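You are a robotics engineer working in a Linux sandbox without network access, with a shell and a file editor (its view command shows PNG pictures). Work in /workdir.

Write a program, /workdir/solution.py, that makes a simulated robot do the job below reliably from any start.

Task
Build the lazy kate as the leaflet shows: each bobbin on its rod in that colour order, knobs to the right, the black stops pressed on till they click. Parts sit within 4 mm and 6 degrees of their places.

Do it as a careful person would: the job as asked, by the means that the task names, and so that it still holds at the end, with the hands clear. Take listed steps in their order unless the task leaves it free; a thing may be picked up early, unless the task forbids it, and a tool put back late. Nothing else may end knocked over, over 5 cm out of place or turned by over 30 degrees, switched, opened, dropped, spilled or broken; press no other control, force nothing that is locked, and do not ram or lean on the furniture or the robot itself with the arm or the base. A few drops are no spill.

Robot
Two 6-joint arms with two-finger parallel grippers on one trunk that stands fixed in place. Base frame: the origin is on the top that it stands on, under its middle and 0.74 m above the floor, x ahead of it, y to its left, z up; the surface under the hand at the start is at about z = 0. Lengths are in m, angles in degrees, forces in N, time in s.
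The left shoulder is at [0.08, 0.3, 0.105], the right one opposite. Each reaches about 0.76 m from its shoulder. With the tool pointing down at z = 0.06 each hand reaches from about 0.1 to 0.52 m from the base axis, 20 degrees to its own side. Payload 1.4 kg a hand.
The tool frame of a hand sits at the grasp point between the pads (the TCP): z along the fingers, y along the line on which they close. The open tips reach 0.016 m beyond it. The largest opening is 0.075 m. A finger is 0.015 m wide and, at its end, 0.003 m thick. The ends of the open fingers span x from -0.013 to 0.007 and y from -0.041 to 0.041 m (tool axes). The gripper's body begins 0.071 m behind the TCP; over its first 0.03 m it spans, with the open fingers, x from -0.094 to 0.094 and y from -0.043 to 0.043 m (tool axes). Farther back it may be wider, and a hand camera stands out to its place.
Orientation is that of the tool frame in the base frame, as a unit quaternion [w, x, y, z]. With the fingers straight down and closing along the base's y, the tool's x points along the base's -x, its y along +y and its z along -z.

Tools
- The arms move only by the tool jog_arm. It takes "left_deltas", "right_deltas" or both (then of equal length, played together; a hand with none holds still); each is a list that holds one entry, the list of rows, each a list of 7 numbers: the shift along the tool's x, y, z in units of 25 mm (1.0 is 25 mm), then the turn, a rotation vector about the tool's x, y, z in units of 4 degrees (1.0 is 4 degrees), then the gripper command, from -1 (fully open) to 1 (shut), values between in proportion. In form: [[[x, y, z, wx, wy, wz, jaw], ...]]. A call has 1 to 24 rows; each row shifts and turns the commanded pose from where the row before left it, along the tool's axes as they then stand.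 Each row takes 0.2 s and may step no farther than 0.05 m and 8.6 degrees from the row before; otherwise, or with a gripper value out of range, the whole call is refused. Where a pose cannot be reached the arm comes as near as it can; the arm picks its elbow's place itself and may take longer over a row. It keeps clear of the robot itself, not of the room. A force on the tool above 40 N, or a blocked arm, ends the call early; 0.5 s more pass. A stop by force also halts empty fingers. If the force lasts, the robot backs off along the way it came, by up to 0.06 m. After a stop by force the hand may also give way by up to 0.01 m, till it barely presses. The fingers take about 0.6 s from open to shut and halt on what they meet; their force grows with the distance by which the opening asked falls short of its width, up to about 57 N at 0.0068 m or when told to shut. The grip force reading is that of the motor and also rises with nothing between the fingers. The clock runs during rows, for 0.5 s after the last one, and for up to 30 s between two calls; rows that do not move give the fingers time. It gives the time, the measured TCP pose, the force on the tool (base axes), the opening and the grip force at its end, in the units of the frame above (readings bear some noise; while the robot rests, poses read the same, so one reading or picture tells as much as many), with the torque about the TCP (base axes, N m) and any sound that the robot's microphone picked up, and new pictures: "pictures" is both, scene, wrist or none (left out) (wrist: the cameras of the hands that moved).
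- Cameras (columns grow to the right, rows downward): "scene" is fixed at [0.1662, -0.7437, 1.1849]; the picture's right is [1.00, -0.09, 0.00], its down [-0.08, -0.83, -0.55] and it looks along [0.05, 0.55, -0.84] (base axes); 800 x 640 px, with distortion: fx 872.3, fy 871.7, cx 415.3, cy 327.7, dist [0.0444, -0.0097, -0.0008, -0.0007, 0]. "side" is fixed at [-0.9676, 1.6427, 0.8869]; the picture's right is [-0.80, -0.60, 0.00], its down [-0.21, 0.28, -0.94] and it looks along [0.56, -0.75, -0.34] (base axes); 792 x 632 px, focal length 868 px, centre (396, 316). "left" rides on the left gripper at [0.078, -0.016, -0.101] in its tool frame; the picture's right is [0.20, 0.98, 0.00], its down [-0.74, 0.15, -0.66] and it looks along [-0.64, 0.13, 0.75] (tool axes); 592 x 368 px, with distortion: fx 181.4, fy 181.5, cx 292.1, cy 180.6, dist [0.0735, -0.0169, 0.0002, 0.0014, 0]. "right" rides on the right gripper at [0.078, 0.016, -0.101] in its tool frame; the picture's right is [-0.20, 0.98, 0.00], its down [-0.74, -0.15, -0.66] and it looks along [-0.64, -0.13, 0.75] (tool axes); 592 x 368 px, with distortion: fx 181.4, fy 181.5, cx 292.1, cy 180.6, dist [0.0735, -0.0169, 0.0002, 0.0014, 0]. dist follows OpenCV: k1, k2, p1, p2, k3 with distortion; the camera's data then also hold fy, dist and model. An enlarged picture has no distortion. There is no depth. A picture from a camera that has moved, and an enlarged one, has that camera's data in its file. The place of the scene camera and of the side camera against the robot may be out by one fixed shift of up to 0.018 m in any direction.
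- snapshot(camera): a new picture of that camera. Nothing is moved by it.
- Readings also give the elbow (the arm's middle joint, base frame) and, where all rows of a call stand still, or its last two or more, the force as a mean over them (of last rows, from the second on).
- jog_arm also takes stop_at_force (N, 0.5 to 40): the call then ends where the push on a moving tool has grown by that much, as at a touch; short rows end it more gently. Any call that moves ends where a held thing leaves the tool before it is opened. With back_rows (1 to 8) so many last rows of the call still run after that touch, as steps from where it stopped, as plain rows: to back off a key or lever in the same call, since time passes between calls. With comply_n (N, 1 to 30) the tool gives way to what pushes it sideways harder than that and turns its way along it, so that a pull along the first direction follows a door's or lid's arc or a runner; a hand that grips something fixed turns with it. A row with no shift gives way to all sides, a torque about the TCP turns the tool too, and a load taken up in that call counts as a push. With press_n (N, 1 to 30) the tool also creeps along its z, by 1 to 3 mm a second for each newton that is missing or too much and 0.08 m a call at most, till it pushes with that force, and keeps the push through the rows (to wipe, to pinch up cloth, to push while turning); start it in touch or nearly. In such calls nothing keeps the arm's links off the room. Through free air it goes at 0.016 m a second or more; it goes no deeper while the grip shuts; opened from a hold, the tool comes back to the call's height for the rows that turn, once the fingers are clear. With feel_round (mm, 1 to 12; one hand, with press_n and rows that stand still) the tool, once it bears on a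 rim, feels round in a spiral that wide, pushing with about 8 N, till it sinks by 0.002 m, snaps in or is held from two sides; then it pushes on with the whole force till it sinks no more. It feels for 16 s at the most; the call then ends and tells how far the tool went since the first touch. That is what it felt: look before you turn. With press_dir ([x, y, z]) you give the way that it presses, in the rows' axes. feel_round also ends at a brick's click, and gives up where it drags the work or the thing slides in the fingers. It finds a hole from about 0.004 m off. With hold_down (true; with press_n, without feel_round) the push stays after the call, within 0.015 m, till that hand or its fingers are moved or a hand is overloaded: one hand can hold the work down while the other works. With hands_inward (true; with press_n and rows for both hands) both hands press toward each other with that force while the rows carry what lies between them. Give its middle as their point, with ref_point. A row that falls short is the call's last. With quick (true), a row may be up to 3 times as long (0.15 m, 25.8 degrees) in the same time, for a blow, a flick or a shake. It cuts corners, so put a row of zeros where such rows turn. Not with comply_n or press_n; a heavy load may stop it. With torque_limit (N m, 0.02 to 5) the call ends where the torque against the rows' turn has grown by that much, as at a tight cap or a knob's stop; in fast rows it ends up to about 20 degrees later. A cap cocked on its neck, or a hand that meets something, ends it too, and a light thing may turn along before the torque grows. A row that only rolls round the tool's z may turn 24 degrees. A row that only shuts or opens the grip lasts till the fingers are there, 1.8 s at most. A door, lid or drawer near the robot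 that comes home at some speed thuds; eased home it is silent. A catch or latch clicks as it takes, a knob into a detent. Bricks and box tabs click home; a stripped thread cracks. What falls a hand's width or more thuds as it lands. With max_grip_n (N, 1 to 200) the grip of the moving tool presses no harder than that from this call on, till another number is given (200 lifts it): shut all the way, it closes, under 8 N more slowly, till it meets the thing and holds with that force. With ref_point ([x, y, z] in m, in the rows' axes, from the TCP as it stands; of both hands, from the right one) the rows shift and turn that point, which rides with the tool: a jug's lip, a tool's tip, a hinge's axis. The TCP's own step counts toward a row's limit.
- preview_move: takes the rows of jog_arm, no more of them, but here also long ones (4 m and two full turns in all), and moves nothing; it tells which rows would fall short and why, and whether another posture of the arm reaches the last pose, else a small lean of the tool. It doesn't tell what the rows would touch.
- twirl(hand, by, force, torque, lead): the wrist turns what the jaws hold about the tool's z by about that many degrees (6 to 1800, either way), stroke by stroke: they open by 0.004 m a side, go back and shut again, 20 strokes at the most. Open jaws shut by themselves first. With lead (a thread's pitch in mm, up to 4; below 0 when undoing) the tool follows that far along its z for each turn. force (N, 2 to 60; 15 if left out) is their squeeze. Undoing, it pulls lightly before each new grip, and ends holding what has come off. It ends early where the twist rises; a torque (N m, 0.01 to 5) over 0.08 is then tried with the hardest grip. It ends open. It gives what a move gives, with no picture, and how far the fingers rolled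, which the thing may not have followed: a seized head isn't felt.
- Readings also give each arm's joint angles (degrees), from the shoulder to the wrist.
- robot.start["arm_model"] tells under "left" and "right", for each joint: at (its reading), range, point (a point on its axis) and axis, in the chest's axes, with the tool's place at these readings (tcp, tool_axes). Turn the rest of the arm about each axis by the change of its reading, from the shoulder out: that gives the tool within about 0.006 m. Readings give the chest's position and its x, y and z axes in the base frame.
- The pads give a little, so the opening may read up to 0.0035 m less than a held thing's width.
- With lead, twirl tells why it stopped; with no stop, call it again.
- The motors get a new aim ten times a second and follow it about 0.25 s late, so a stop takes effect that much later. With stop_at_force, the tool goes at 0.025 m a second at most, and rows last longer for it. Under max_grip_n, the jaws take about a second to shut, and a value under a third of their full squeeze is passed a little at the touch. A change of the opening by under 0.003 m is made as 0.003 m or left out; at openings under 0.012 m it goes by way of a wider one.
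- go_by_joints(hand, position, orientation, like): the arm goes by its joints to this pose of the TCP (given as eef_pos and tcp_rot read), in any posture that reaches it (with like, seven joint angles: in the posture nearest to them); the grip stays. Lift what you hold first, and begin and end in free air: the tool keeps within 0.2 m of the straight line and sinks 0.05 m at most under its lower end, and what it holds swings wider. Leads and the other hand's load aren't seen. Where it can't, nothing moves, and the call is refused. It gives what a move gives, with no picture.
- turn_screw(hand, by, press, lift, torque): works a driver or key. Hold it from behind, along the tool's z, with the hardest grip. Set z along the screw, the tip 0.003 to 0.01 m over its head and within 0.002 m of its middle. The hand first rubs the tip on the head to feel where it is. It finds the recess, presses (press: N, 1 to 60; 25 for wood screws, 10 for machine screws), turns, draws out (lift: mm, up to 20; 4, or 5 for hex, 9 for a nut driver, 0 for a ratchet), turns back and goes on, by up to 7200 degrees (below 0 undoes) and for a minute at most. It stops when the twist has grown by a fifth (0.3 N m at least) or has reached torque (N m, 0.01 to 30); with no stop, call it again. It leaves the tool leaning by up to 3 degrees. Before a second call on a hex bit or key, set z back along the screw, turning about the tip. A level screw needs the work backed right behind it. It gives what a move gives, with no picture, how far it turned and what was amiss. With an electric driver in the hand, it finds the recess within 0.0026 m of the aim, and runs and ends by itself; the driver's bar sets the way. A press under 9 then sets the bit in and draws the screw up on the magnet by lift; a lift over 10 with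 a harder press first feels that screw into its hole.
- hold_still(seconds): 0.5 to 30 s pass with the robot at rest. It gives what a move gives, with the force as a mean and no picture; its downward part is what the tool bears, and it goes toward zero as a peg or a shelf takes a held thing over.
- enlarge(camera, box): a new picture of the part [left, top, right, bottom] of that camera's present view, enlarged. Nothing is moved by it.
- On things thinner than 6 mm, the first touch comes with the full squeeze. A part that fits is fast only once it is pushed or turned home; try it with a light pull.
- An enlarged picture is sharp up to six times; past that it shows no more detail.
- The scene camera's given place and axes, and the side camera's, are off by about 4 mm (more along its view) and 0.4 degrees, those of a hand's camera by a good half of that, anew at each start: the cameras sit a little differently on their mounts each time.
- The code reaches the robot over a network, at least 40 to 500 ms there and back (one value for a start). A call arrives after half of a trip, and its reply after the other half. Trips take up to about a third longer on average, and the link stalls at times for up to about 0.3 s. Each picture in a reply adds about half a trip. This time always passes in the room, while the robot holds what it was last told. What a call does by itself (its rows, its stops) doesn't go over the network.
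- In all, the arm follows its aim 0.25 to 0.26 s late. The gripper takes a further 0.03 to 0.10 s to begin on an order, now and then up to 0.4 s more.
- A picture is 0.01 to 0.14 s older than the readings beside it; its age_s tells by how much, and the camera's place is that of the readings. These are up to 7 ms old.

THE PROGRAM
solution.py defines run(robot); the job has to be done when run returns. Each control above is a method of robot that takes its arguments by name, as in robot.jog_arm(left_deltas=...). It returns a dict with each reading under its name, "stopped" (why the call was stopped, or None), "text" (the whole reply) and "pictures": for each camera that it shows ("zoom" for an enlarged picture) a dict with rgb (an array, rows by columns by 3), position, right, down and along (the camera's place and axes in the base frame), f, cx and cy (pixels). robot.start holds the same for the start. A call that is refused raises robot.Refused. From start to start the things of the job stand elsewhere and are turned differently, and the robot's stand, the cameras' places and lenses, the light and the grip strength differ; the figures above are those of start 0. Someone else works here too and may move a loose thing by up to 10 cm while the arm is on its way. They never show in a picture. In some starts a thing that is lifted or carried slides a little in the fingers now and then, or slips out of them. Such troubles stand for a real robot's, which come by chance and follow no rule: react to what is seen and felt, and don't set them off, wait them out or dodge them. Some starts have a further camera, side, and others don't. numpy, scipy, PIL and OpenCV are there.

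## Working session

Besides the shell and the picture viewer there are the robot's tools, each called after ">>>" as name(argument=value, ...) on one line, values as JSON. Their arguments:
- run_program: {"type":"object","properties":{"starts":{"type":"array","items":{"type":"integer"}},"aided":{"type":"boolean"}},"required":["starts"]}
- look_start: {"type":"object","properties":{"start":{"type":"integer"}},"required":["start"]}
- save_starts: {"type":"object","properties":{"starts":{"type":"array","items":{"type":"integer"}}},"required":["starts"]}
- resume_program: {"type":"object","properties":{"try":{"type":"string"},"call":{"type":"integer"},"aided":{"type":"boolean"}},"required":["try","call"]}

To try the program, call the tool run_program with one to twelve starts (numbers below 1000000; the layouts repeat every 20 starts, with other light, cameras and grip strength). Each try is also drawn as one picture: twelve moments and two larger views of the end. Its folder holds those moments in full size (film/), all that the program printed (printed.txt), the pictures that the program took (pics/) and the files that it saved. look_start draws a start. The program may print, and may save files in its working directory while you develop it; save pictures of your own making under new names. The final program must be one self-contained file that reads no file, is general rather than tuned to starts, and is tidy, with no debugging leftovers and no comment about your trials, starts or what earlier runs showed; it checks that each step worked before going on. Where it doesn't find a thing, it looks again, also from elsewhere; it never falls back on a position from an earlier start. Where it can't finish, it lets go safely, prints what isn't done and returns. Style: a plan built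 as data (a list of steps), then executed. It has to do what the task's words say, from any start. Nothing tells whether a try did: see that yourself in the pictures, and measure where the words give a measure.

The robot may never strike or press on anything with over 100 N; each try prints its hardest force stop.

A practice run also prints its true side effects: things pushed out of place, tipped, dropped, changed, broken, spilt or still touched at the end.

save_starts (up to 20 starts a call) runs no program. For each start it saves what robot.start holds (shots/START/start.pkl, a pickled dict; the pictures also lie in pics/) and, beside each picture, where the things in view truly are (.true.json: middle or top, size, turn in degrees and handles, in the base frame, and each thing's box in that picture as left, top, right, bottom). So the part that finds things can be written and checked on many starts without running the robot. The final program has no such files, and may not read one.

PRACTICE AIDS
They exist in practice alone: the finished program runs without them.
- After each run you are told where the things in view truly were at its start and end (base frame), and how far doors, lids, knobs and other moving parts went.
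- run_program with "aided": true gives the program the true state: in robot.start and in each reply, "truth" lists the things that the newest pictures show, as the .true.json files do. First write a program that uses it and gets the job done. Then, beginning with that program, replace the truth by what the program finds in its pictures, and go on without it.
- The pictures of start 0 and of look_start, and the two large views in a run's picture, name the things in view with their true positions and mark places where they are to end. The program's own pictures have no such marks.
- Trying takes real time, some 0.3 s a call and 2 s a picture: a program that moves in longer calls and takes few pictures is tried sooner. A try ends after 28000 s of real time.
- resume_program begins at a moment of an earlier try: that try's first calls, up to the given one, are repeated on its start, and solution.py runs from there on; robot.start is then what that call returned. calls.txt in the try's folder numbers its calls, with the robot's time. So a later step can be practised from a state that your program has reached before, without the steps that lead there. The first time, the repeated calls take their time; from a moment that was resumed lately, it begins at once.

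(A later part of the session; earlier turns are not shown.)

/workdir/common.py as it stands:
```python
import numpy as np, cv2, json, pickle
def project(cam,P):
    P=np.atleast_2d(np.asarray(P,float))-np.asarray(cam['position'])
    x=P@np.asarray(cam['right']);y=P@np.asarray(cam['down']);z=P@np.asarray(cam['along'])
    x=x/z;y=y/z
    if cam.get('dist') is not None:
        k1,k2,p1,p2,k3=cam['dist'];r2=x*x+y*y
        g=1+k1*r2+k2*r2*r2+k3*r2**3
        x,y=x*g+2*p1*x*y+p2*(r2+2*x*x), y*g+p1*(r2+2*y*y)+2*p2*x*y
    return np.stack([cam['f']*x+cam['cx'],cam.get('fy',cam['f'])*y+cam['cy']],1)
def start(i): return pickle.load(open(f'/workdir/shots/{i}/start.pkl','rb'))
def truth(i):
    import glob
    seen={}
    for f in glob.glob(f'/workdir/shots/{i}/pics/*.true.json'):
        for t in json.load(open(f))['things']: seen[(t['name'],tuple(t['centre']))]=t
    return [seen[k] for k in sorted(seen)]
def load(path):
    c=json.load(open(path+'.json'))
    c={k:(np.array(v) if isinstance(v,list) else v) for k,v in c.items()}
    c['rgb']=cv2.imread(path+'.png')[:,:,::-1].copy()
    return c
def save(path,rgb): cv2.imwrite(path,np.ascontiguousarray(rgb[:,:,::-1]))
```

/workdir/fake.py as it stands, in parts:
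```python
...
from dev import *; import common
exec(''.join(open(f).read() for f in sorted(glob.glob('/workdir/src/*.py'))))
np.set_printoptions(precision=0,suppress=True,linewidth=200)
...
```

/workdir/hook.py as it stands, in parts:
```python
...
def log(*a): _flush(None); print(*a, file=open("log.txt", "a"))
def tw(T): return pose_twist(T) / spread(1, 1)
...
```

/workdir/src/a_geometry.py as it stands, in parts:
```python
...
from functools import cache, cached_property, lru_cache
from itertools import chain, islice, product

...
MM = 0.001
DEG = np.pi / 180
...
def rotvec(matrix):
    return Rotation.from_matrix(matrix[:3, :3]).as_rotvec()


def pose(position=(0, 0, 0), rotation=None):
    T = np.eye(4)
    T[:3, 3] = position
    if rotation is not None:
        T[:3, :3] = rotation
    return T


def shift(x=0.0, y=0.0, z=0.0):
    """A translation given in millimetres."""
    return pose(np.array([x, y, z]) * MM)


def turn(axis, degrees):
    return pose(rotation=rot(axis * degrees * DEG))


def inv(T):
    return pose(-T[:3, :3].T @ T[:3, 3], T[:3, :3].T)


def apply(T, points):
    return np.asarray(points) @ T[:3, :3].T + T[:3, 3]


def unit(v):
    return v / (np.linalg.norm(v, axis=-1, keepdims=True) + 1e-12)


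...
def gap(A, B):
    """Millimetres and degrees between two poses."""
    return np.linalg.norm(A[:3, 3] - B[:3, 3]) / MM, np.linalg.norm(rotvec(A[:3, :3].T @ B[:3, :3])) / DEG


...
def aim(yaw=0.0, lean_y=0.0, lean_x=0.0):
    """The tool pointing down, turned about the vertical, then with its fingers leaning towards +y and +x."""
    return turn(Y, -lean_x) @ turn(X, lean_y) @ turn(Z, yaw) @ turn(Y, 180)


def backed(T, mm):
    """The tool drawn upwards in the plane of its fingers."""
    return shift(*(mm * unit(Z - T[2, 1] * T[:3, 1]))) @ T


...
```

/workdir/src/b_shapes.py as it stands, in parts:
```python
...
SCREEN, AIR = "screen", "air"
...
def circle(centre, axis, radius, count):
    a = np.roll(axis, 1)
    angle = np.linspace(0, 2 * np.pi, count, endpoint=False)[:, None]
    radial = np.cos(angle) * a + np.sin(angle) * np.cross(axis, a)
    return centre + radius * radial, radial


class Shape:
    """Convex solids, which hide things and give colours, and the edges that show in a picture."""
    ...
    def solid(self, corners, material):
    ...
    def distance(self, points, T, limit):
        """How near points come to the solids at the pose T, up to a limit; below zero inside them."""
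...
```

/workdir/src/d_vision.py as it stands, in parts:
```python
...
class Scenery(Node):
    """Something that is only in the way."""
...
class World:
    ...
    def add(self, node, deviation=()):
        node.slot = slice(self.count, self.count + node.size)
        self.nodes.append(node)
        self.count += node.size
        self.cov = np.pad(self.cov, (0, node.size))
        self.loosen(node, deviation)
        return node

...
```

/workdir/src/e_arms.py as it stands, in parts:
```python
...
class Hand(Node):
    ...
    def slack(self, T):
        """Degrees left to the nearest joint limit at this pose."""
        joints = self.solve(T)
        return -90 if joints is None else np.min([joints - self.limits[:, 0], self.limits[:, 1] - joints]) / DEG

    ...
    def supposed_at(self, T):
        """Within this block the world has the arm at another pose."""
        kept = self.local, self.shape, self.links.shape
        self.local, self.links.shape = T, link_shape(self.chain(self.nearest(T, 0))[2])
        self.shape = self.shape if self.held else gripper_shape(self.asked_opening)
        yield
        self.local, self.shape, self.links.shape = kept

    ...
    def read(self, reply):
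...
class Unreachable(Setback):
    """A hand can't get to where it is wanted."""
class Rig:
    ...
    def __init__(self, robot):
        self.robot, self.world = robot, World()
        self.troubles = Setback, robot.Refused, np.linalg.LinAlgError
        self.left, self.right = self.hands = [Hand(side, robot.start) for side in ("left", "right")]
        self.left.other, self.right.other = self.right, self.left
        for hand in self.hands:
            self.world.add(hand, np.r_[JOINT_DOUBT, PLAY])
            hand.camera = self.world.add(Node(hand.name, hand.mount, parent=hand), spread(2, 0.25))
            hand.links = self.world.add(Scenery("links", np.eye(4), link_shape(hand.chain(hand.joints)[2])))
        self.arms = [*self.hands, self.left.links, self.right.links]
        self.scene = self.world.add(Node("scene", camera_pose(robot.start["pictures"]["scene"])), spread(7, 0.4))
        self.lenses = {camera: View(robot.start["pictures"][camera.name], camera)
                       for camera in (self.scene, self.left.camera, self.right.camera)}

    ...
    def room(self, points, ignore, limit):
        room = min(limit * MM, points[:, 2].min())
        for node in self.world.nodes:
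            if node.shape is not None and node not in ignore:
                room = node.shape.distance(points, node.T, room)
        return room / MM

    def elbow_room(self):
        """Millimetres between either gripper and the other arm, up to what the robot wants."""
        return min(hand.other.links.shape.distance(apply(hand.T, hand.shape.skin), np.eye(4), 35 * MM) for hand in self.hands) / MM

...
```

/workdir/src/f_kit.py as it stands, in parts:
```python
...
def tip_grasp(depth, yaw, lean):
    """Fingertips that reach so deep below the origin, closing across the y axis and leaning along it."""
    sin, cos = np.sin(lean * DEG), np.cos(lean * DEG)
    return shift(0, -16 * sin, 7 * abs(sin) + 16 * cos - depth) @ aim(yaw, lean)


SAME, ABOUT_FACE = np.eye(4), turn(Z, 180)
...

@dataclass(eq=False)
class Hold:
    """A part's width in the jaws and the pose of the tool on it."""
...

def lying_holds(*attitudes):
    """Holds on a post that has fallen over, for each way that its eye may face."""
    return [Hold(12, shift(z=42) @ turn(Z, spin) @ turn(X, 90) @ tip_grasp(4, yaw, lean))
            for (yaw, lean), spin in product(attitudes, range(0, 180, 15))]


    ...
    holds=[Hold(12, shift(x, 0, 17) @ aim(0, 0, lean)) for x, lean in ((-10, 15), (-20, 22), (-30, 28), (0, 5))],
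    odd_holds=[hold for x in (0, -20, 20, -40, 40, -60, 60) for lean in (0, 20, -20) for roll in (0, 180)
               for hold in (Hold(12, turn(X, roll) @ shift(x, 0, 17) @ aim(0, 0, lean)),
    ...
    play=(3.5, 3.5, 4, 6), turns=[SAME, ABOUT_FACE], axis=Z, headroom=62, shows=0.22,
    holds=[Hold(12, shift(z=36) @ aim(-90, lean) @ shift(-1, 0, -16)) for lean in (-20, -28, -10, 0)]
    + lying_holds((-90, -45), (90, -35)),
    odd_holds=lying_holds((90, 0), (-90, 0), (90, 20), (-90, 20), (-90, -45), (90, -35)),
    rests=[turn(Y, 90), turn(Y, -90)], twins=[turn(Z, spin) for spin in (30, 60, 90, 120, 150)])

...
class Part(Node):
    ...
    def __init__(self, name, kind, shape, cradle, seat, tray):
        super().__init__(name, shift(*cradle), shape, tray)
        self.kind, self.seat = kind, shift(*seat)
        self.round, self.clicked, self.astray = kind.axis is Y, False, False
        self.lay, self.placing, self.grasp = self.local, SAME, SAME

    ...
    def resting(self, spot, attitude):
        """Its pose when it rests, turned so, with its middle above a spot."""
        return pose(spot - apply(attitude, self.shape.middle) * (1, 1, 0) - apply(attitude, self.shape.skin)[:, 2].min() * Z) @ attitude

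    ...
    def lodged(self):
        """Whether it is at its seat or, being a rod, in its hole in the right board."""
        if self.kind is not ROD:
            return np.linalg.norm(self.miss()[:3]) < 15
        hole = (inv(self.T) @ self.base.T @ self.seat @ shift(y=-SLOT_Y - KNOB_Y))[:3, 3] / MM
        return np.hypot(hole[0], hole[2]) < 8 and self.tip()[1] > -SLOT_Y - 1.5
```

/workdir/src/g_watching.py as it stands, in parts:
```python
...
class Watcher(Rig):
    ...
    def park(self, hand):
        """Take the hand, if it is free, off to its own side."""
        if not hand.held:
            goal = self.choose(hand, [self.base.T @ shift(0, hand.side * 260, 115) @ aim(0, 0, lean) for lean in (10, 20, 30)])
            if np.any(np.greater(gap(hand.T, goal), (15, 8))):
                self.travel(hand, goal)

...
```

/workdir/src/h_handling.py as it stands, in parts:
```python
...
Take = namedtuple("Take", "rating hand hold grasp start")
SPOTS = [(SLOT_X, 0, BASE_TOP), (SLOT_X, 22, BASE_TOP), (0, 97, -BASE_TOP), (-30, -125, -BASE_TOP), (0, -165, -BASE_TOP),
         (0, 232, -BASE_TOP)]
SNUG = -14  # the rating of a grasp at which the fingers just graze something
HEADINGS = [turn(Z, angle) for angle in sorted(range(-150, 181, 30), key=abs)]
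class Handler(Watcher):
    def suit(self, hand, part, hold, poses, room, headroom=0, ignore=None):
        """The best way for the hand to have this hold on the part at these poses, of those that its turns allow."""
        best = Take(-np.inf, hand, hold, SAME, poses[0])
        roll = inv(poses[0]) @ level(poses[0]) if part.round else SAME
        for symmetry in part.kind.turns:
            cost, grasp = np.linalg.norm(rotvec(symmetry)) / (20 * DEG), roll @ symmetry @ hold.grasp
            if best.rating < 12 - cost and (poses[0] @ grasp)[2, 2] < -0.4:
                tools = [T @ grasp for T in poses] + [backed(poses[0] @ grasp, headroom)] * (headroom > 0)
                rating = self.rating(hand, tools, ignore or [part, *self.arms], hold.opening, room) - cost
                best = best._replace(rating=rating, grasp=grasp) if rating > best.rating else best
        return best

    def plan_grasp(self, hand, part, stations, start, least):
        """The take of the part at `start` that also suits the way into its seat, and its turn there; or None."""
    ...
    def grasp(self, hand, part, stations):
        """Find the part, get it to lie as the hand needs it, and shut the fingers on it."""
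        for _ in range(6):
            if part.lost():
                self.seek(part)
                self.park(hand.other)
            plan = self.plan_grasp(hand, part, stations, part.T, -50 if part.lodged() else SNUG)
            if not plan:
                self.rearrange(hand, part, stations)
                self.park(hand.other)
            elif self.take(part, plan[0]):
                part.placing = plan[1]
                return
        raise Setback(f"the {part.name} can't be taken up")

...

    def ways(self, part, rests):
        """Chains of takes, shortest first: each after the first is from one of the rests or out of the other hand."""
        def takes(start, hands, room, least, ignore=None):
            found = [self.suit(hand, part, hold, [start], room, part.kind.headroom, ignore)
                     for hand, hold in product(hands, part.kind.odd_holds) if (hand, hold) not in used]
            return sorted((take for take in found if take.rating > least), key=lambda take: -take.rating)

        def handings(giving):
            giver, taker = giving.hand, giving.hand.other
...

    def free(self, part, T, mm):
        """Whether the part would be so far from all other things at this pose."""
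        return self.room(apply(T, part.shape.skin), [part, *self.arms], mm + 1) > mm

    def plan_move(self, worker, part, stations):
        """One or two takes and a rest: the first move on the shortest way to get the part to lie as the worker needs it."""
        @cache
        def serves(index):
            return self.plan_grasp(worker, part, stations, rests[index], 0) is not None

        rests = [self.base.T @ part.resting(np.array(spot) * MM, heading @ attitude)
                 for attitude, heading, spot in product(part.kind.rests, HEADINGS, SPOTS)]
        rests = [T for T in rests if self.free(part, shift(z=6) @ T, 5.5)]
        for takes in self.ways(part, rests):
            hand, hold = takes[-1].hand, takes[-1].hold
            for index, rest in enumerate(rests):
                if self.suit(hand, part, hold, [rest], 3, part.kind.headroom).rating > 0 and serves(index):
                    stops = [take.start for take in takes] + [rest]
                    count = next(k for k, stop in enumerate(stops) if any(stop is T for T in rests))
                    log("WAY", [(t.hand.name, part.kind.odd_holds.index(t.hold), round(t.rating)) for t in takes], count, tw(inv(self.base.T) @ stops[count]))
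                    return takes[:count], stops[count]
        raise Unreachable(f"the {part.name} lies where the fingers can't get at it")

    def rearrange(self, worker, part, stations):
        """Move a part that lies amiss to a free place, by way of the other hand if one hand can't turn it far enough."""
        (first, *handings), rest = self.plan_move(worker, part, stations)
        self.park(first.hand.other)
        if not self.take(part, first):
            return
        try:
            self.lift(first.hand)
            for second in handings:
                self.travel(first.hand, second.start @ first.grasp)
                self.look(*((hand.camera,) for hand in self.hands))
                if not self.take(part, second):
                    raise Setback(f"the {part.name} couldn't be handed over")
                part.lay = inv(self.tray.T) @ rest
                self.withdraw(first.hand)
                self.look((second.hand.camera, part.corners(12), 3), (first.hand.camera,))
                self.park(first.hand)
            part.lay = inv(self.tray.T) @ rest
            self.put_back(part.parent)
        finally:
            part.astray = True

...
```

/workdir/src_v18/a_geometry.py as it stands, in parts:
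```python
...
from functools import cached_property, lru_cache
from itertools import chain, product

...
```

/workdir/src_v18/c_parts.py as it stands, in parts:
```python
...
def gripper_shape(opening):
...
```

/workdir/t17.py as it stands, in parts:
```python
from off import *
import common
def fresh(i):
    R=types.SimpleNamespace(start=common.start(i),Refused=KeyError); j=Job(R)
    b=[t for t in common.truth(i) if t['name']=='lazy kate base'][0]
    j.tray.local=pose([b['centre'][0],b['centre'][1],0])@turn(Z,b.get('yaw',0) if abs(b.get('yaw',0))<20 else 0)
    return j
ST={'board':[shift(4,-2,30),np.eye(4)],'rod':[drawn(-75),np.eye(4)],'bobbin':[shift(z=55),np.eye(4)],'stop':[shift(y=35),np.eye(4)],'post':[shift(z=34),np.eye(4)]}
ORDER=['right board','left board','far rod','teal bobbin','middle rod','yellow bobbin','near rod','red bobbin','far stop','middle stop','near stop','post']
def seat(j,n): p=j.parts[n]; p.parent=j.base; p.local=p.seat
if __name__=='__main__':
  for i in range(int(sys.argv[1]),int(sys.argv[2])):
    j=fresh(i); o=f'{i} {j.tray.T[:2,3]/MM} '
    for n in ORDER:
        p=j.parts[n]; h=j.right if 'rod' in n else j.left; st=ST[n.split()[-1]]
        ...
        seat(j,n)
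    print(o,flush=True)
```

```bash
cd /workdir; export OMP_NUM_THREADS=1 OPENBLAS_NUM_THREADS=1
cat > t18.py <<'E'
from t17 import *
for i,n in ((14,'far rod'),(1,'far rod'),(9,'near stop')):
    j=fresh(i)
    for m in ORDER[:ORDER.index(n)]: seat(j,m)
    p=j.parts[n]; h=j.right if 'rod' in n else j.left
    for k,hold in enumerate(p.kind.holds):
        t=j.suit(h,p,hold,[p.T],3,p.kind.headroom)
        T=p.T@t.grasp; P=apply(T,gripper_shape(hold.opening).skin)
        print(i,n,k,round(t.rating),round(h.slack(T)),round(h.slack(backed(T,30))),[(x.name,round(d)) for x in j.world.nodes if x.shape is not None and x not in [p,*j.arms] for d in [x.shape.distance(P,x.T,0.004)/MM] if d<3.5])
E
python3 t18.py
```

```text
14 far rod 0 -111 -10 -9 [('tray', -2)]
14 far rod 1 -109 -8 -7 [('tray', -2)]
14 far rod 2 -104 3 -3 [('tray', -3), ('surroundings', -29)]
14 far rod 3 -40 20 13 [('tray', 2), ('surroundings', -6)]
14 far rod 4 -107 -6 -5 [('tray', -2)]
14 far rod 5 -101 5 -1 [('tray', -2), ('surroundings', -32)]
1 far rod 0 -107 -2 -5 [('tray', -3), ('surroundings', -5)]
1 far rod 1 -104 0 -3 [('tray', -2)]
1 far rod 2 -103 5 -1 [('tray', -3), ('surroundings', -32)]
1 far rod 3 -40 23 16 [('tray', 2), ('surroundings', -6)]
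1 far rod 4 -102 2 -1 [('tray', -4)]
1 far rod 5 -99 8 2 [('tray', -3), ('surroundings', -33)]
9 near stop 0 -107 -6 -5 [('tray', -2)]
9 near stop 1 -111 -4 -10 [('tray', -3)]
9 near stop 2 -102 -1 0 [('tray', -2)]
9 near stop 3 -30 3 3 [('tray', -2)]
```

```bash
cd /workdir; export OMP_NUM_THREADS=1 OPENBLAS_NUM_THREADS=1
cat > ed.py <<'E'
def sub(path,a,b,n=1):
    s=open(path).read(); assert s.count(a)>=1,(path,a); assert n!=1 or s.count(a)==1,(path,a,s.count(a)); open(path,'w').write(s.replace(a,b))
A,B,C,D,E,F,G,H,I=['/workdir/src/'+x+'.py' for x in 'a_geometry b_shapes c_parts d_vision e_arms f_kit g_watching h_handling i_job'.split()]
E
python3 - <<'E'
from ed import *
sub(F,"self.kind, self.seat = kind, shift(*seat)","self.kind, self.cradle, self.seat = kind, self.local, shift(*seat)")
sub(H,'''            plan = self.plan_grasp(hand, part, stations, part.T, -50 if part.lodged() else SNUG)
''','''            in_order = part.lodged() or gap(part.T, self.tray.T @ part.cradle)[0] < 15
            plan = self.plan_grasp(hand, part, stations, part.T, -75 if in_order else SNUG)
''')
E
cat > t19.py <<'E'
from t17 import *
def lie(j,n,x,y,z,yaw,att):
    p=j.parts[n]; p.local=inv(j.tray.T)@j.base.T@p.resting(np.array([x,y,z])*MM,turn(Z,yaw)@att); return p
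CASES={
 'b1':('left board',(0,330,1,10,turn(X,90))),
 'b2':('left board',(0,330,1,10,turn(X,-90))),
 'b3':('right board',(0,0,10,20,turn(X,90))),
 'b4':('right board',(0,0,10,20,turn(X,-90))),
 'b5':('right board',(0,0,10,5,turn(X,180))),
 'b6':('left board',(0,165,44,70,turn(X,90))),
 'b7':('left board',(0,97,-10,0,turn(X,-35))),
 'b8':('left board',(0,97,-10,0,turn(X,145))),
 'p1':('post',(0,100,-10,0,turn(Y,90))),
 'p2':('post',(0,200,-10,120,turn(Y,90))),
 'p3':('post',(-60,-150,-10,240,turn(Y,90))),
 's1':('far stop',(0,200,-10,0,turn(X,89))),
 's2':('far stop',(0,200,-10,0,turn(X,-89))),
 's3':('far stop',(0,200,-10,170,SAME)),
 's4':('far stop',(0,110,-10,90,SAME)),
 'o1':('teal bobbin',(0,-150,-10,0,turn(X,89))),
 'o2':('teal bobbin',(0,-150,-10,90,SAME)),
 'r1':('far rod',(0,-160,-10,90,SAME)),
 'r2':('far rod',(0,-160,-10,180,SAME)),
 'r3':('far rod',(0,-160,-10,-60,SAME)),
}
for i in map(int,sys.argv[1].split(',')):
  for key,(n,a) in CASES.items():
    if len(sys.argv)>2 and not any(key.startswith(k) for k in sys.argv[2:]): continue
    j=fresh(i)
    for m in ORDER[:ORDER.index(n)]: seat(j,m)
    p=lie(j,n,*a); h=j.right if 'rod' in n else j.left; st=ST[n.split()[-1]]
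    if 'stop' in n or 'bobbin' in n: j.right.held=j.parts['far rod']
    print(i,key,n,end=' ',flush=True)
    for k in range(3):
        t=time.time(); pl=j.plan_grasp(h,p,st,p.T,SNUG)
        if pl: print('direct',p.kind.holds.index(pl[0].hold),round(pl[0].rating),f'{time.time()-t:.0f}s'); break
        try: takes,rest=j.plan_move(h,p,st)
        except Unreachable as e: print('   NONE',f'{time.time()-t:.0f}s'); break
        print(f'      {time.time()-t:.0f}s',end=' '); p.local=inv(j.tray.T)@rest
E
(timeout 550 python3 t19.py 0 b > o1.txt 2>&1 &); timeout 500 python3 t19.py 0 p s o r > o2.txt 2>&1; cat o1.txt o2.txt
```

```text
0 b1 left board WAY [('left', 3, 12), ('right', 64, 12)] 2 [12.  0. 41.  0.  0.  0.]
      10s direct 0 12 0s
0 b2 left board    NONE 415s
0 b3 right board WAY [('left', 3, 12), ('right', 64, 12)] 2 [12.  0. 41.  0.  0.  0.]
      19s direct 0 12 0s
0 b4 right board 0 p1 post    NONE 3s
0 p2 post    NONE 2s
0 p3 post 
```

```bash
cd /workdir; export OMP_NUM_THREADS=1 OPENBLAS_NUM_THREADS=1; pkill -f t19.py
cat > t20.py <<'E'
from t17 import *
def lie(j,n,x,y,z,yaw,att):
    p=j.parts[n]; p.local=inv(j.tray.T)@j.base.T@p.resting(np.array([x,y,z])*MM,turn(Z,yaw)@att); return p
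def why(j,h,p,T,w):
    P=apply(T,gripper_shape(w).skin)
    return f'sl{h.slack(T):.0f}',[(x.name[:6],round(d)) for x in j.world.nodes if x.shape is not None and x not in [p,*j.arms] for d in [x.shape.distance(P,x.T,0.004)/MM] if d<2.5]
for i in (0,1,9,14):
    j=fresh(i); n='post'
    for m in ORDER[:ORDER.index(n)]: seat(j,m)
    p=lie(j,n,0,-150,-10,0,turn(Y,90)); h=j.left
    for yaw,lean in ((-90,-45),(-90,-55),(-90,-35),(90,-35),(90,-45)):
      for spin in (0,90,180,270):
        g=shift(z=42)@turn(Z,spin)@turn(X,90)@tip_grasp(4,yaw,lean)
        print(i,yaw,lean,spin,'seat',*why(j,h,p,j.base.T@p.seat@g,26),*why(j,h,p,j.base.T@p.seat@shift(z=34)@g,26), 'pick' ,*(why(j,j.right,p,p.T@g,26) if (p.T@g)[2,2]<-0.5 else ()))
E
python3 t20.py
```

```text
0 -90 -45 0 seat sl-90 [('right ', -6), ('red bo', 1)] sl-90 [] pick
0 -90 -45 90 seat sl-11 [('right ', -1), ('left b', -1), ('yellow', -16), ('red bo', -21), ('middle', -1), ('near r', -2)] sl-17 [('right ', -1), ('left b', -1), ('yellow', -10)] pick
0 -90 -45 180 seat sl-24 [('left b', -6), ('red bo', 1)] sl-24 [] pick
0 -90 -45 270 seat sl-156 [] sl-156 [] pick sl-45 [('tray', 2), ('surrou', 0)]
0 -90 -55 0 seat sl-23 [('right ', -6), ('red bo', 2)] sl-33 [] pick
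0 -90 -55 90 seat sl-2 [('right ', -1), ('left b', -1), ('yellow', -21), ('red bo', -19), ('middle', -2), ('near r', 0)] sl-9 [] pick
0 -90 -55 180 seat sl-24 [('left b', -6), ('red bo', 2)] sl-24 [] pick
0 -90 -55 270 seat sl-151 [] sl-151 [] pick sl-49 [('tray', -3), ('surrou', -14)]
0 -90 -35 0 seat sl-90 [('right ', -6), ('red bo', 0), ('near r', 1)] sl-90 [('right ', 0)] pick
0 -90 -35 90 seat sl-20 [('base', -10), ('right ', -1), ('left b', -1), ('yellow', -21), ('red bo', -21), ('middle', -2), ('near r', -2)] sl-26 [('right ', -1), ('left b', -1), ('yellow', -19), ('red bo', -2), ('middle', -2)] pick
0 -90 -35 180 seat sl-27 [('left b', -6), ('red bo', 0)] sl-27 [('left b', 0)] pick
0 -90 -35 270 seat sl-95 [] sl-91 [] pick sl-41 [('tray', 2)]
0 90 -35 0 seat sl-51 [('right ', 0), ('red bo', 1)] sl-54 [] pick
0 90 -35 90 seat sl-94 [('teal b', -6), ('yellow', -8), ('red bo', -4)] sl-94 [] pick
0 90 -35 180 seat sl28 [('left b', 0), ('red bo', 1)] sl34 [] pick
0 90 -35 270 seat sl33 [] sl33 [] pick sl-4 []
0 90 -45 0 seat sl-47 [] sl-47 [] pick
0 90 -45 90 seat sl-102 [('yellow', 2)] sl-102 [] pick
0 90 -45 180 seat sl38 [] sl44 [] pick
0 90 -45 270 seat sl40 [] sl32 [] pick sl-16 [('tray', -3), ('surrou', 0)]
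1 -90 -45 0 seat sl-90 [('right ', -6), ('red bo', 1)] sl-90 [] pick
1 -90 -45 90 seat sl-6 [('right ', -1), ('left b', -1), ('yellow', -16), ('red bo', -21), ('middle', -1), ('near r', -2)] sl-13 [('right ', -1), ('left b', -1), ('yellow', -10)] pick
1 -90 -45 180 seat sl-41 [('left b', -6), ('red bo', 1)] sl-41 [] pick
1 -90 -45 270 seat sl-101 [] sl-98 [] pick sl-48 [('tray', 2), ('surrou', 0)]
1 -90 -55 0 seat sl-90 [('right ', -6), ('red bo', 2)] sl-90 [] pick
1 -90 -55 90 seat sl1 [('right ', -1), ('left b', -1), ('yellow', -21), ('red bo', -19), ('middle', -2), ('near r', 0)] sl-5 [] pick
1 -90 -55 180 seat sl-40 [('left b', -6), ('red bo', 2)] sl-40 [] pick
1 -90 -55 270 seat sl-102 [] sl-100 [] pick sl-52 [('tray', -3), ('surrou', -14)]
1 -90 -35 0 seat sl-90 [('right ', -6), ('red bo', 0), ('near r', 1)] sl-90 [('right ', 0)] pick
1 -90 -35 90 seat sl-15 [('base', -10), ('right ', -1), ('left b', -1), ('yellow', -21), ('red bo', -21), ('middle', -2), ('near r', -2)] sl-21 [('right ', -1), ('left b', -1), ('yellow', -19), ('red bo', -2), ('middle', -2)] pick
1 -90 -35 180 seat sl-44 [('left b', -6), ('red bo', 0)] sl-44 [('left b', 0)] pick
1 -90 -35 270 seat sl-99 [] sl-96 [] pick sl-44 [('tray', 2)]
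1 90 -35 0 seat sl-90 [('right ', 0), ('red bo', 1)] sl-90 [] pick
1 90 -35 90 seat sl-104 [('teal b', -6), ('yellow', -8), ('red bo', -4)] sl-104 [] pick
1 90 -35 180 seat sl30 [('left b', 0), ('red bo', 1)] sl35 [] pick
1 90 -35 270 seat sl20 [] sl17 [] pick sl6 []
1 90 -45 0 seat sl-53 [] sl-90 [] pick
1 90 -45 90 seat sl-113 [('yellow', 2)] sl-113 [] pick
1 90 -45 180 seat sl40 [] sl46 [] pick
1 90 -45 270 seat sl27 [] sl20 [] pick sl-3 [('tray', -3), ('surrou', 0)]
9 -90 -45 0 seat sl-10 [('right ', -6), ('red bo', 1)] sl-16 [] pick
9 -90 -45 90 seat sl-4 [('right ', -1), ('left b', -1), ('yellow', -16), ('red bo', -21), ('middle', -1), ('near r', -2)] sl-11 [('right ', -1), ('left b', -1), ('yellow', -10)] pick
9 -90 -45 180 seat sl10 [('left b', -6), ('red bo', 1)] sl10 [] pick
9 -90 -45 270 seat sl-157 [] sl-157 [] pick sl-35 [('tray', 2), ('surrou', 0)]
9 -90 -55 0 seat sl-2 [('right ', -6), ('red bo', 2)] sl-9 [] pick
9 -90 -55 90 seat sl3 [('right ', -1), ('left b', -1), ('yellow', -21), ('red bo', -19), ('middle', -2), ('near r', 0)] sl-4 [] pick
9 -90 -55 180 seat sl5 [('left b', -6), ('red bo', 2)] sl5 [] pick
9 -90 -55 270 seat sl-150 [] sl-150 [] pick sl-41 [('tray', -3), ('surrou', -14)]
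9 -90 -35 0 seat sl-17 [('right ', -6), ('red bo', 0), ('near r', 1)] sl-23 [('right ', 0)] pick
9 -90 -35 90 seat sl-11 [('base', -10), ('right ', -1), ('left b', -1), ('yellow', -21), ('red bo', -21), ('middle', -2), ('near r', -2)] sl-17 [('right ', -1), ('left b', -1), ('yellow', -19), ('red bo', -2), ('middle', -2)] pick
9 -90 -35 180 seat sl14 [('left b', -6), ('red bo', 0)] sl14 [('left b', 0)] pick
9 -90 -35 270 seat sl-72 [] sl-67 [] pick sl-29 [('tray', 2)]
9 90 -35 0 seat sl-47 [('right ', 0), ('red bo', 1)] sl-47 [] pick
9 90 -35 90 seat sl-84 [('teal b', -6), ('yellow', -8), ('red bo', -4)] sl-84 [] pick
9 90 -35 180 seat sl23 [('left b', 0), ('red bo', 1)] sl30 [] pick
9 90 -35 270 seat sl34 [] sl34 [] pick sl-14 []
9 90 -45 0 seat sl-42 [] sl-42 [] pick
9 90 -45 90 seat sl-91 [('yellow', 2)] sl-91 [] pick
9 90 -45 180 seat sl30 [] sl37 [] pick
9 90 -45 270 seat sl38 [] sl33 [] pick sl-90 [('tray', -3), ('surrou', 0)]
14 -90 -45 0 seat sl-90 [('right ', -6), ('red bo', 1)] sl-90 [] pick
14 -90 -45 90 seat sl-90 [('right ', -1), ('left b', -1), ('yellow', -16), ('red bo', -21), ('middle', -1), ('near r', -2)] sl-90 [('right ', -1), ('left b', -1), ('yellow', -10)] pick
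14 -90 -45 180 seat sl-38 [('left b', -6), ('red bo', 1)] sl-38 [] pick
14 -90 -45 270 seat sl-155 [] sl-115 [] pick sl-56 [('tray', 2), ('surrou', 0)]
14 -90 -55 0 seat sl-90 [('right ', -6), ('red bo', 2)] sl-90 [] pick
14 -90 -55 90 seat sl-90 [('right ', -1), ('left b', -1), ('yellow', -21), ('red bo', -19), ('middle', -2), ('near r', 0)] sl-90 [] pick
14 -90 -55 180 seat sl-36 [('left b', -6), ('red bo', 2)] sl-36 [] pick
14 -90 -55 270 seat sl-151 [] sl-151 [] pick sl-57 [('tray', -3), ('surrou', -14)]
14 -90 -35 0 seat sl-90 [('right ', -6), ('red bo', 0), ('near r', 1)] sl-90 [('right ', 0)] pick
14 -90 -35 90 seat sl-90 [('base', -10), ('right ', -1), ('left b', -1), ('yellow', -21), ('red bo', -21), ('middle', -2), ('near r', -2)] sl-90 [('right ', -1), ('left b', -1), ('yellow', -19), ('red bo', -2), ('middle', -2)] pick
14 -90 -35 180 seat sl-41 [('left b', -6), ('red bo', 0)] sl-41 [('left b', 0)] pick
14 -90 -35 270 seat sl-117 [] sl-114 [] pick sl-54 [('tray', 2)]
14 90 -35 0 seat sl-90 [('right ', 0), ('red bo', 1)] sl-90 [] pick
14 90 -35 90 seat sl-90 [('teal b', -6), ('yellow', -8), ('red bo', -4)] sl-90 [] pick
14 90 -35 180 seat sl44 [('left b', 0), ('red bo', 1)] sl49 [] pick
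14 90 -35 270 seat sl32 [] sl25 [] pick sl-1 []
14 90 -45 0 seat sl-90 [] sl-90 [] pick
14 90 -45 90 seat sl-111 [('yellow', 2)] sl-90 [] pick
14 90 -45 180 seat sl55 [] sl60 [] pick
14 90 -45 270 seat sl31 [] sl23 [] pick sl-11 [('tray', -3), ('surrou', 0)]
```

View /workdir/start0/pics/000_side.png

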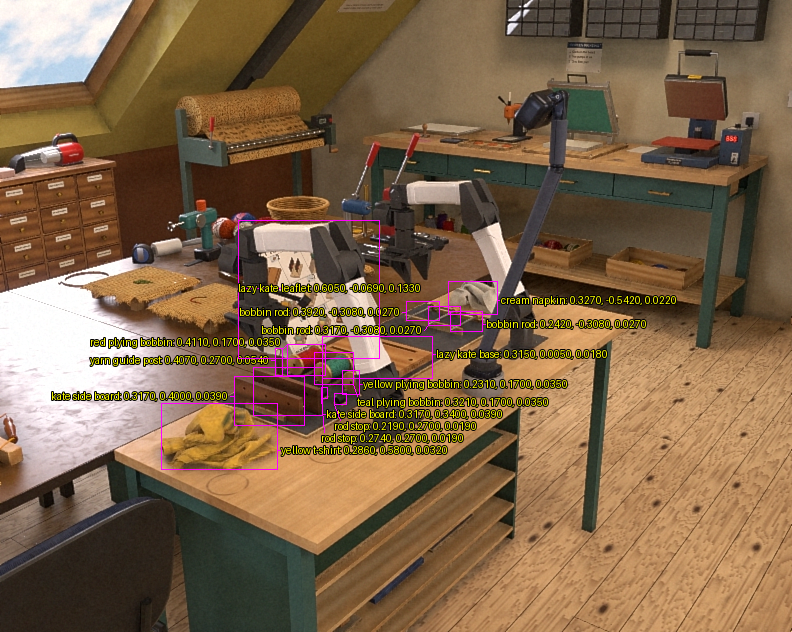

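View /workdir/start0/pics/000_scene.png

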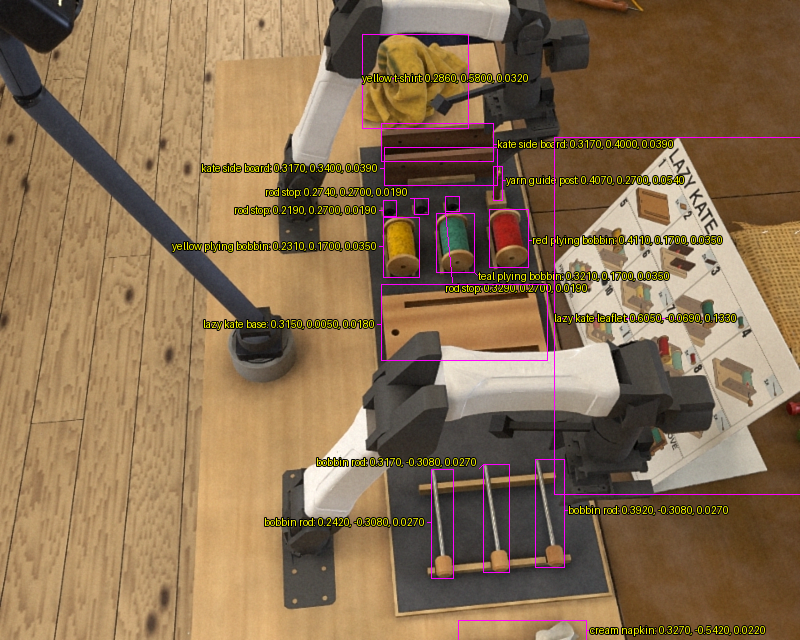

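```bash
cd /workdir; export OMP_NUM_THREADS=1 OPENBLAS_NUM_THREADS=1
python3 - <<'E'
from ed import *
open(C,'a').write('''

def mast_shape():
    """Room that is left to the mast between the arms."""
    return Shape().solid(np.vstack([circle(x * X + z * Z, Z, 62, 8)[0] for x, z in ((0, 0), (0, 100), (-130, 400))]), AIR)
''')
sub(E,'''        self.arms = [''','''        self.world.add(Scenery("mast", np.eye(4), mast_shape()))
        self.arms = [''')
s=open(H).read()
a=s.index('    def ways(self'); b=s.index('    def rearrange(')
s=s[:a]+'''    def free(self, part, T, mm):
        """Whether the part would be so far from all other things at this pose."""
        return self.room(apply(T, part.shape.skin), [part, *self.arms], mm + 1) > mm

    def handing(self, part, giving, hold):
        """A take by this hold out of the giving hand, with both hands leaning alike over the base; or None."""
        giver, taker = giving.hand, giving.hand.other
        giver.asked_opening, taker.asked_opening = giving.hold.width, hold.opening
        for grasp in (symmetry @ hold.grasp for symmetry in part.kind.turns):
            a, b = giving.grasp[:3, 2], grasp[:3, 2]
            fingers = apply(grasp, gripper_shape(hold.opening).skin)
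            if abs(a @ b) > 0.7 or gripper_shape(giving.hold.width).distance(fingers, giving.grasp, 9 * MM) < 8 * MM:
                continue
            up, left = -unit(a + b), giver.side * unit(b - a)
            between = pose((giving.grasp[:3, 3] + grasp[:3, 3]) / 2, np.c_[np.cross(left, up), left, up])
            for lean, yaw in product((15, 0, 30), (0, -25, 25)):
                start = self.base.T @ shift(-20, 0, 150) @ turn(Y, -lean) @ turn(Z, yaw) @ inv(between)
                tools = start @ giving.grasp, start @ grasp
                if self.rating(giver, tools[:1], [part, *self.arms], giving.hold.width, 15) > 8 and self.free(part, start, 20):
                    rating = self.rating(taker, [tools[1], backed(tools[1], part.kind.headroom)], [part, *self.arms], hold.opening, 15)
                    with giver.supposed_at(tools[0]), taker.supposed_at(tools[1]):
                        if rating > 8 and self.elbow_room() > 15:
                            return Take(rating, taker, hold, grasp, start)
        return None

    def carries(self, part, start, least, tried):
        """The untried ways to get the part from a pose into a hand: by one take, and then by two."""
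        options = [(hand, hold) for hand, hold in product(self.hands, part.kind.odd_holds) if not hand.held]
        takes = [self.suit(hand, part, hold, [start], 3, part.kind.headroom) for hand, hold in options if (hand, hold) not in tried]
        takes = sorted((take for take in takes if take.rating > least), key=lambda take: -take.rating)
        for take in takes:
            tried.add((take.hand, take.hold))
            yield [take]
        for giving, (hand, hold) in product(takes, options):
            if hand is not giving.hand and (hand, hold) not in tried and (take := self.handing(part, giving, hold)):
                tried.add((hand, hold))
                yield [giving, take]

    def plan_move(self, worker, part, stations):
        """The takes and the rest of a move after which, or after one more, the part lies as the worker needs it."""
        def reaches(take, rest):
            return self.suit(take.hand, part, take.hold, [rest], 3, part.kind.headroom).rating > 0

        @cache
        def serves(index):
            return self.plan_grasp(worker, part, stations, rests[index], 0) is not None

        def goal(take):
            return next((rest for index, rest in enumerate(rests) if serves(index) and reaches(take, rest)), None)

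        rests = [self.base.T @ part.resting(np.array(spot) * MM, heading @ attitude)
                 for heading, attitude, spot in product(HEADINGS, part.kind.rests, SPOTS)]
        rests, carries, tried = [T for T in rests if self.free(part, shift(z=6) @ T, 5.5)], [], set()
        for takes in self.carries(part, part.T, SNUG, tried):
            carries.append(takes)
            if (rest := goal(takes[-1])) is not None:
                return takes, rest
        for rest in rests:
            takes = next((takes for takes in carries if reaches(takes[-1], rest)), None)
            if takes and any(goal(onward[-1]) is not None for onward in self.carries(part, rest, 0, tried)):
                return takes, rest
        raise Unreachable(f"the {part.name} lies where the fingers can't get at it")

'''+s[b:]
open(H,'w').write(s)
sub(H,'''        self.park(first.hand.other)
''','''        log("WAY", [(t.hand.name, part.kind.odd_holds.index(t.hold), round(t.rating)) for t in (first, *handings)], tw(inv(self.base.T) @ rest))
        self.park(first.hand.other)
''')
sub(H,"cost, grasp = np.linalg.norm(rotvec(symmetry)) / (20 * DEG),","cost, grasp = min(np.linalg.norm(rotvec(symmetry)) / (20 * DEG), 4),")
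sub(A,'chain, islice, product','chain, product')
sub(F,'for x in (0, -20, 20, -40, 40, -60, 60) for lean','for x in (0, -40, 40, -70, 70) for lean')
sub(F,"+ lying_holds((-90, -45), (90, -35)),","+ lying_holds((90, -35)),")
sub(F,"lying_holds((90, 0), (-90, 0), (90, 20), (-90, 20), (-90, -45), (90, -35))","lying_holds((90, 0), (-90, 0), (90, 25), (-90, 25), (90, -25), (-90, -25))")
sub('t19.py',"print(f'      {time.time()-t:.0f}s',end=' ');","print([(x.hand.name,p.kind.odd_holds.index(x.hold),round(x.rating)) for x in takes],tw(inv(j.base.T)@rest),f'{time.time()-t:.0f}s',end=' ',flush=True);")
E
(timeout 550 python3 t19.py 0 b > o1.txt 2>&1 &); timeout 500 python3 t19.py 0 p s o r > o2.txt 2>&1; cat o1.txt o2.txt
```

```text
0 b1 left board [('left', 3, 12), ('right', 24, 12)] [ 0. 97. 21.  0.  0.  0.] 6s direct 0 12 0s
0 b2 left board [('left', 1, 12)] [ 12.   22.1  16.  -90.   -0.   -0. ] 12s [('right', 5, 12), ('left', 24, 12)] [ 0. 97. 21.  0.  0.  0.] 9s direct 0 12 0s
0 b3 right board [('left', 3, 12), ('right', 24, 12)] [ 0. 97. 21.  0.  0.  0.] 6s direct 0 12 0s
0 b4 right board [('right', 5, 12), ('left', 24, 12)] [ 0. 97. 21.  0.  0.  0.] 10s direct 0 12 0s
0 b5 right board [('left', 6, 12), ('right', 33, 8)] [12.  -0.1 16.  90.   0.   0. ] 23s [('left', 7, 12), ('right', 24, 12)] [ 0. 97. 21.  0.  0.  0.] 6s direct 0 12 0s
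0 b6 left board [('left', 3, 12), ('right', 24, 12)] [ 0. 97. 21.  0.  0.  0.] 5s direct 0 12 0s
0 b7 left board [('left', 16, 12)] [12.  0. 41.  0.  0.  0.] 3s direct 0 12 0s
0 b8 left board [('left', 18, 12), ('right', 31, 12)] [12.  21.9 16.  90.   0.   0. ] 8s [('left', 7, 12), ('right', 24, 12)] [ 0. 97. 21.  0.  0.  0.] 4s direct 0 12 0s
0 p1 post    NONE 3s
0 p2 post    NONE 25s
0 p3 post    NONE 47s
0 s1 far stop [('left', 13, -8)] [  0.  97.   1.   0.   0. -30.] 27s direct 0 12 0s
0 s2 far stop    NONE 34s
0 s3 far stop direct 3 -11 0s
0 s4 far stop direct 0 12 0s
0 o1 teal bobbin    NONE 2s
0 o2 teal bobbin direct 0 12 0s
0 r1 far rod [('right', 1, 12)] [  31.7 -219.8    1.     0.     0.    30. ] 3s direct 1 9 1s
0 r2 far rod [('left', 2, 12)] [ -84.8 -156.7    1.     0.     0.   -60. ] 3s direct 0 12 0s
0 r3 far rod direct 0 12 0s
```

```bash
cd /workdir; export OMP_NUM_THREADS=1 OPENBLAS_NUM_THREADS=1
cat > t20.py <<'E'
from t17 import *
def lie(j,n,x,y,z,yaw,att):
    p=j.parts[n]; p.local=inv(j.tray.T)@j.base.T@p.resting(np.array([x,y,z])*MM,turn(Z,yaw)@att); return p
def why(j,h,p,T,w):
    P=apply(T,gripper_shape(w).skin)
    return f'sl{h.slack(T):.0f}',[(x.name[:6],round(d)) for x in j.world.nodes if x.shape is not None and x not in [p,*j.arms] for d in [x.shape.distance(P,x.T,0.004)/MM] if d<2.5]
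if __name__=='__main__':
  for i in (0,1):
    j=fresh(i); n='post'
    for m in ORDER[:ORDER.index(n)]: seat(j,m)
    h=j.left; p=j.parts[n]
    for spin in range(165,330,15):
        g=shift(z=42)@turn(Z,spin)@turn(X,90)@tip_grasp(4,90,-35)
        print(i,spin,'seat',*why(j,h,p,j.base.T@p.seat@g,26),*why(j,h,p,j.base.T@p.seat@shift(z=34)@g,26))
    for yaw in range(0,360,45):
        lie(j,n,0,165,-10,yaw,turn(Y,90)); o=[]
        for ya,lean in ((90,-35),(90,0),(-90,0)):
            g=shift(z=42)@turn(Z,270)@turn(X,90)@tip_grasp(4,ya,lean); o+=why(j,h,p,p.T@g,26)
        print(i,'pick',yaw,*o)
E
python3 t20.py
```

```text
0 165 seat sl37 [('left b', 2), ('red bo', -2)] sl42 []
0 180 seat sl28 [('left b', 0), ('red bo', 1)] sl34 []
0 195 seat sl24 [('left b', 2)] sl30 []
0 210 seat sl23 [] sl29 []
0 225 seat sl25 [] sl31 []
0 240 seat sl32 [] sl38 []
0 255 seat sl38 [('mast', -20)] sl38 [('mast', -20)]
0 270 seat sl33 [('mast', -24)] sl33 [('mast', -24)]
0 285 seat sl11 [('mast', -24)] sl11 [('mast', -24)]
0 300 seat sl-9 [] sl-9 []
0 315 seat sl-24 [] sl-24 []
0 pick 0 sl-3 [('tray', 2)] sl34 [('tray', 2)] sl-94 [('tray', 2)]
0 pick 45 sl16 [('tray', -6)] sl35 [('tray', -1)] sl19 [('tray', 0)]
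0 pick 90 sl31 [('tray', 0)] sl9 [('tray', 0)] sl34 [('tray', 0)]
0 pick 135 sl-33 [('tray', 0)] sl-41 [('tray', 0)] sl33 [('tray', 0)]
0 pick 180 sl-105 [('tray', 1)] sl-94 [('tray', 2)] sl33 [('tray', 2)]
0 pick 225 sl41 [('tray', 0), ('base', -10), ('left b', -6), ('red bo', -3), ('near r', -2), ('near s', -9)] sl19 [('tray', 0)] sl35 [('tray', 0)]
0 pick 270 sl11 [('tray', 0), ('base', -10), ('left b', -6), ('yellow', -5), ('red bo', -3), ('middle', -2), ('middle', -5), ('near s', -1)] sl34 [('tray', 0)] sl10 [('tray', 0)]
0 pick 315 sl-5 [('tray', 1), ('base', -10), ('left b', -6), ('teal b', -2), ('far ro', 1), ('far st', -8), ('middle', 2)] sl33 [('tray', -1)] sl-41 [('tray', 0)]
1 165 seat sl35 [('left b', 2), ('red bo', -2)] sl41 []
1 180 seat sl30 [('left b', 0), ('red bo', 1)] sl35 []
1 195 seat sl27 [('left b', 2)] sl-120 []
1 210 seat sl29 [] sl-120 []
1 225 seat sl35 [('mast', -13)] sl-118 [('mast', -13)]
1 240 seat sl-116 [('mast', -49)] sl-114 [('mast', -49)]
1 255 seat sl-108 [('mast', -58)] sl-106 [('mast', -60)]
1 270 seat sl20 [('mast', -49)] sl17 [('mast', -49)]
1 285 seat sl-2 [('mast', -7)] sl-5 [('mast', -7)]
1 300 seat sl-19 [] sl-22 []
1 315 seat sl-31 [] sl-38 []
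1 pick 0 sl4 [('tray', 2)] sl35 [('tray', 2)] sl-110 [('tray', 2)]
1 pick 45 sl26 [('tray', -6)] sl36 [('tray', -1)] sl34 [('tray', 0)]
1 pick 90 sl15 [('tray', 0)] sl-6 [('tray', 0)] sl35 [('tray', 0)]
1 pick 135 sl-56 [('tray', 0)] sl-58 [('tray', 0)] sl34 [('tray', 0)]
1 pick 180 sl-128 [('tray', 1)] sl-110 [('tray', 2)] sl34 [('tray', 2)]
1 pick 225 sl31 [('tray', 0), ('base', -10), ('left b', -6), ('red bo', -3), ('near r', -2), ('near s', -9)] sl33 [('tray', 0)] sl35 [('tray', 0)]
1 pick 270 sl6 [('tray', 0), ('base', -10), ('left b', -6), ('yellow', -5), ('red bo', -3), ('middle', -2), ('middle', -5), ('near s', -1)] sl35 [('tray', 0)] sl-5 [('tray', 0)]
1 pick 315 sl-4 [('tray', 1), ('base', -10), ('left b', -6), ('teal b', -2), ('far ro', 1), ('far st', -8), ('middle', 2)] sl34 [('tray', -1)] sl-57 [('tray', 0)]
```

```bash
cd /workdir; export OMP_NUM_THREADS=1 OPENBLAS_NUM_THREADS=1
python3 - <<'E'
from ed import *
s=open(F).read()
a=s.index('def lying_holds'); b=s.index('@dataclass(eq=False)\nclass Kind')
s=s[:a]+s[b:]
a=s.index('    holds=[Hold(12, shift(z=36)'); b=s.index(' twins=[turn(Z, spin)')
s=s[:a]+'''    holds=[Hold(12, shift(z=36) @ aim(-90, lean) @ shift(-1, 0, -16)) for lean in (-20, -28, -10, 0)],
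    odd_holds=[Hold(12, shift(z=42) @ turn(Z, spin) @ turn(X, 90) @ tip_grasp(4, yaw, lean)) for spin in range(0, 180, 15)
               for yaw, lean in ((-90, -45), (90, -35), (90, 0), (-90, 0), (90, 20), (-90, 20))],
    rests=[SAME, turn(Y, 90), turn(Y, -90)],'''+s[b:]
open(F,'w').write(s)
s=open('t19.py').read()
a=s.index(" 'p1'"); b=s.index(" 'r1'")
s=s[:a]+''' 'p1':('post',(0,105,-10,0,turn(Y,90))),
 'p2':('post',(-40,165,-10,90,turn(Y,90))),
 'p3':('post',(-60,-150,-10,240,turn(Y,90))),
 'p4':('post',(0,232,-10,170,turn(Y,90))),
 'p5':('post',(-170,50,-18,250,turn(Y,90))),
 's1':('far stop',(0,232,-10,0,turn(X,89))),
 's2':('far stop',(0,232,-10,0,turn(X,-89))),
 's3':('far stop',(0,232,-10,170,SAME)),
 's4':('far stop',(0,110,-10,90,SAME)),
 's5':('far stop',(-45,110,-10,0,turn(X,-89))),
 'o1':('teal bobbin',(0,230,-10,0,turn(X,89))),
 'o2':('teal bobbin',(0,-150,-10,90,SAME)),
 'o3':('teal bobbin',(30,0,10,0,turn(X,89))),
 'o4':('teal bobbin',(10,110,-10,0,turn(X,89))),
'''+s[b:]
open('t19.py','w').write(s)
E
(timeout 550 python3 t19.py 0,1 p o > o1.txt 2>&1 &); timeout 500 python3 t19.py 0,1 s > o2.txt 2>&1; sleep 20; cat o1.txt o2.txt
```

```text
0 p1 post [('left', 40, -11)] [-30.  -81.9  -4.1  69.3 -69.3  69.3] 43s [('right', 37, 12)] [  0.1  97.  -10.    0.    0.    0. ] 2s direct 0 12 0s
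0 p2 post [('left', 37, 4)] [  0.1  97.  -10.    0.    0.    0. ] 2s direct 0 12 0s
0 p3 post [('right', 36, 0)] [ -30.  -125.1  -10.     0.     0.   -90. ] 5s direct 1 6 0s
0 p4 post [('left', 36, 0)] [  0.1 232.1 -10.    0.    0.   30. ] 4s direct 0 12 0s
0 p5 post [('right', 36, 0)] [ -30.  -125.1  -10.     0.     0.   -90. ] 4s direct 1 6 0s
0 o1 teal bobbin [('left', 3, 8)] [ -30. -125.   17.    0.    0.   60.] 11s direct 0 12 0s
0 o2 teal bobbin direct 0 12 0s
0 o3 teal bobbin    NONE 2s
0 o4 teal bobbin [('left', 2, 8)] [ -30. -125.   17.    0.    0.    0.] 2s direct 0 12 0s
1 p1 post [('left', 40, -11)] [-21.6 269.4  -4.3  46.7  80.9 -46.7] 27s [('right', 36, 0)] [ -29.9 -125.   -10.     0.     0.     0. ] 11s direct 0 10 0s
1 p2 post [('left', 37, 3)] [  0.1  97.  -10.    0.    0.    0. ] 2s direct 0 12 0s
1 p3 post [('right', 36, 0)] [ -29.9 -125.   -10.     0.     0.     0. ] 2s direct 0 10 0s
1 p4 post [('left', 36, 0)] [  0.1  97.1 -10.    0.    0.   60. ] 5s direct 1 12 0s
1 p5 post    NONE 1s
1 o1 teal bobbin [('left', 3, 8)] [ -30. -125.   17.    0.    0.   60.] 15s direct 0 12 0s
1 o2 teal bobbin direct 0 12 0s
1 o3 teal bobbin    NONE 2s
1 o4 teal bobbin    NONE 2s
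0 s1 far stop [('left', 13, 6)] [  0.  97.   1.   0.   0. -30.] 31s direct 0 12 0s
0 s2 far stop    NONE 38s
0 s3 far stop direct 2 10 0s
0 s4 far stop direct 0 12 0s
0 s5 far stop [('left', 7, -13)] [  0. 232.   1.   0.   0.   0.] 42s direct 0 12 0s
1 s1 far stop [('left', 13, 1)] [  0.  97.   1.   0.   0. -30.] 34s direct 0 12 0s
1 s2 far stop    NONE 35s
1 s3 far stop direct 3 -7 0s
1 s4 far stop direct 0 12 0s
1 s5 far stop [('left', 7, -12)] [  0. 232.   1.   0.   0.   0.] 33s direct 0 12 0s
```

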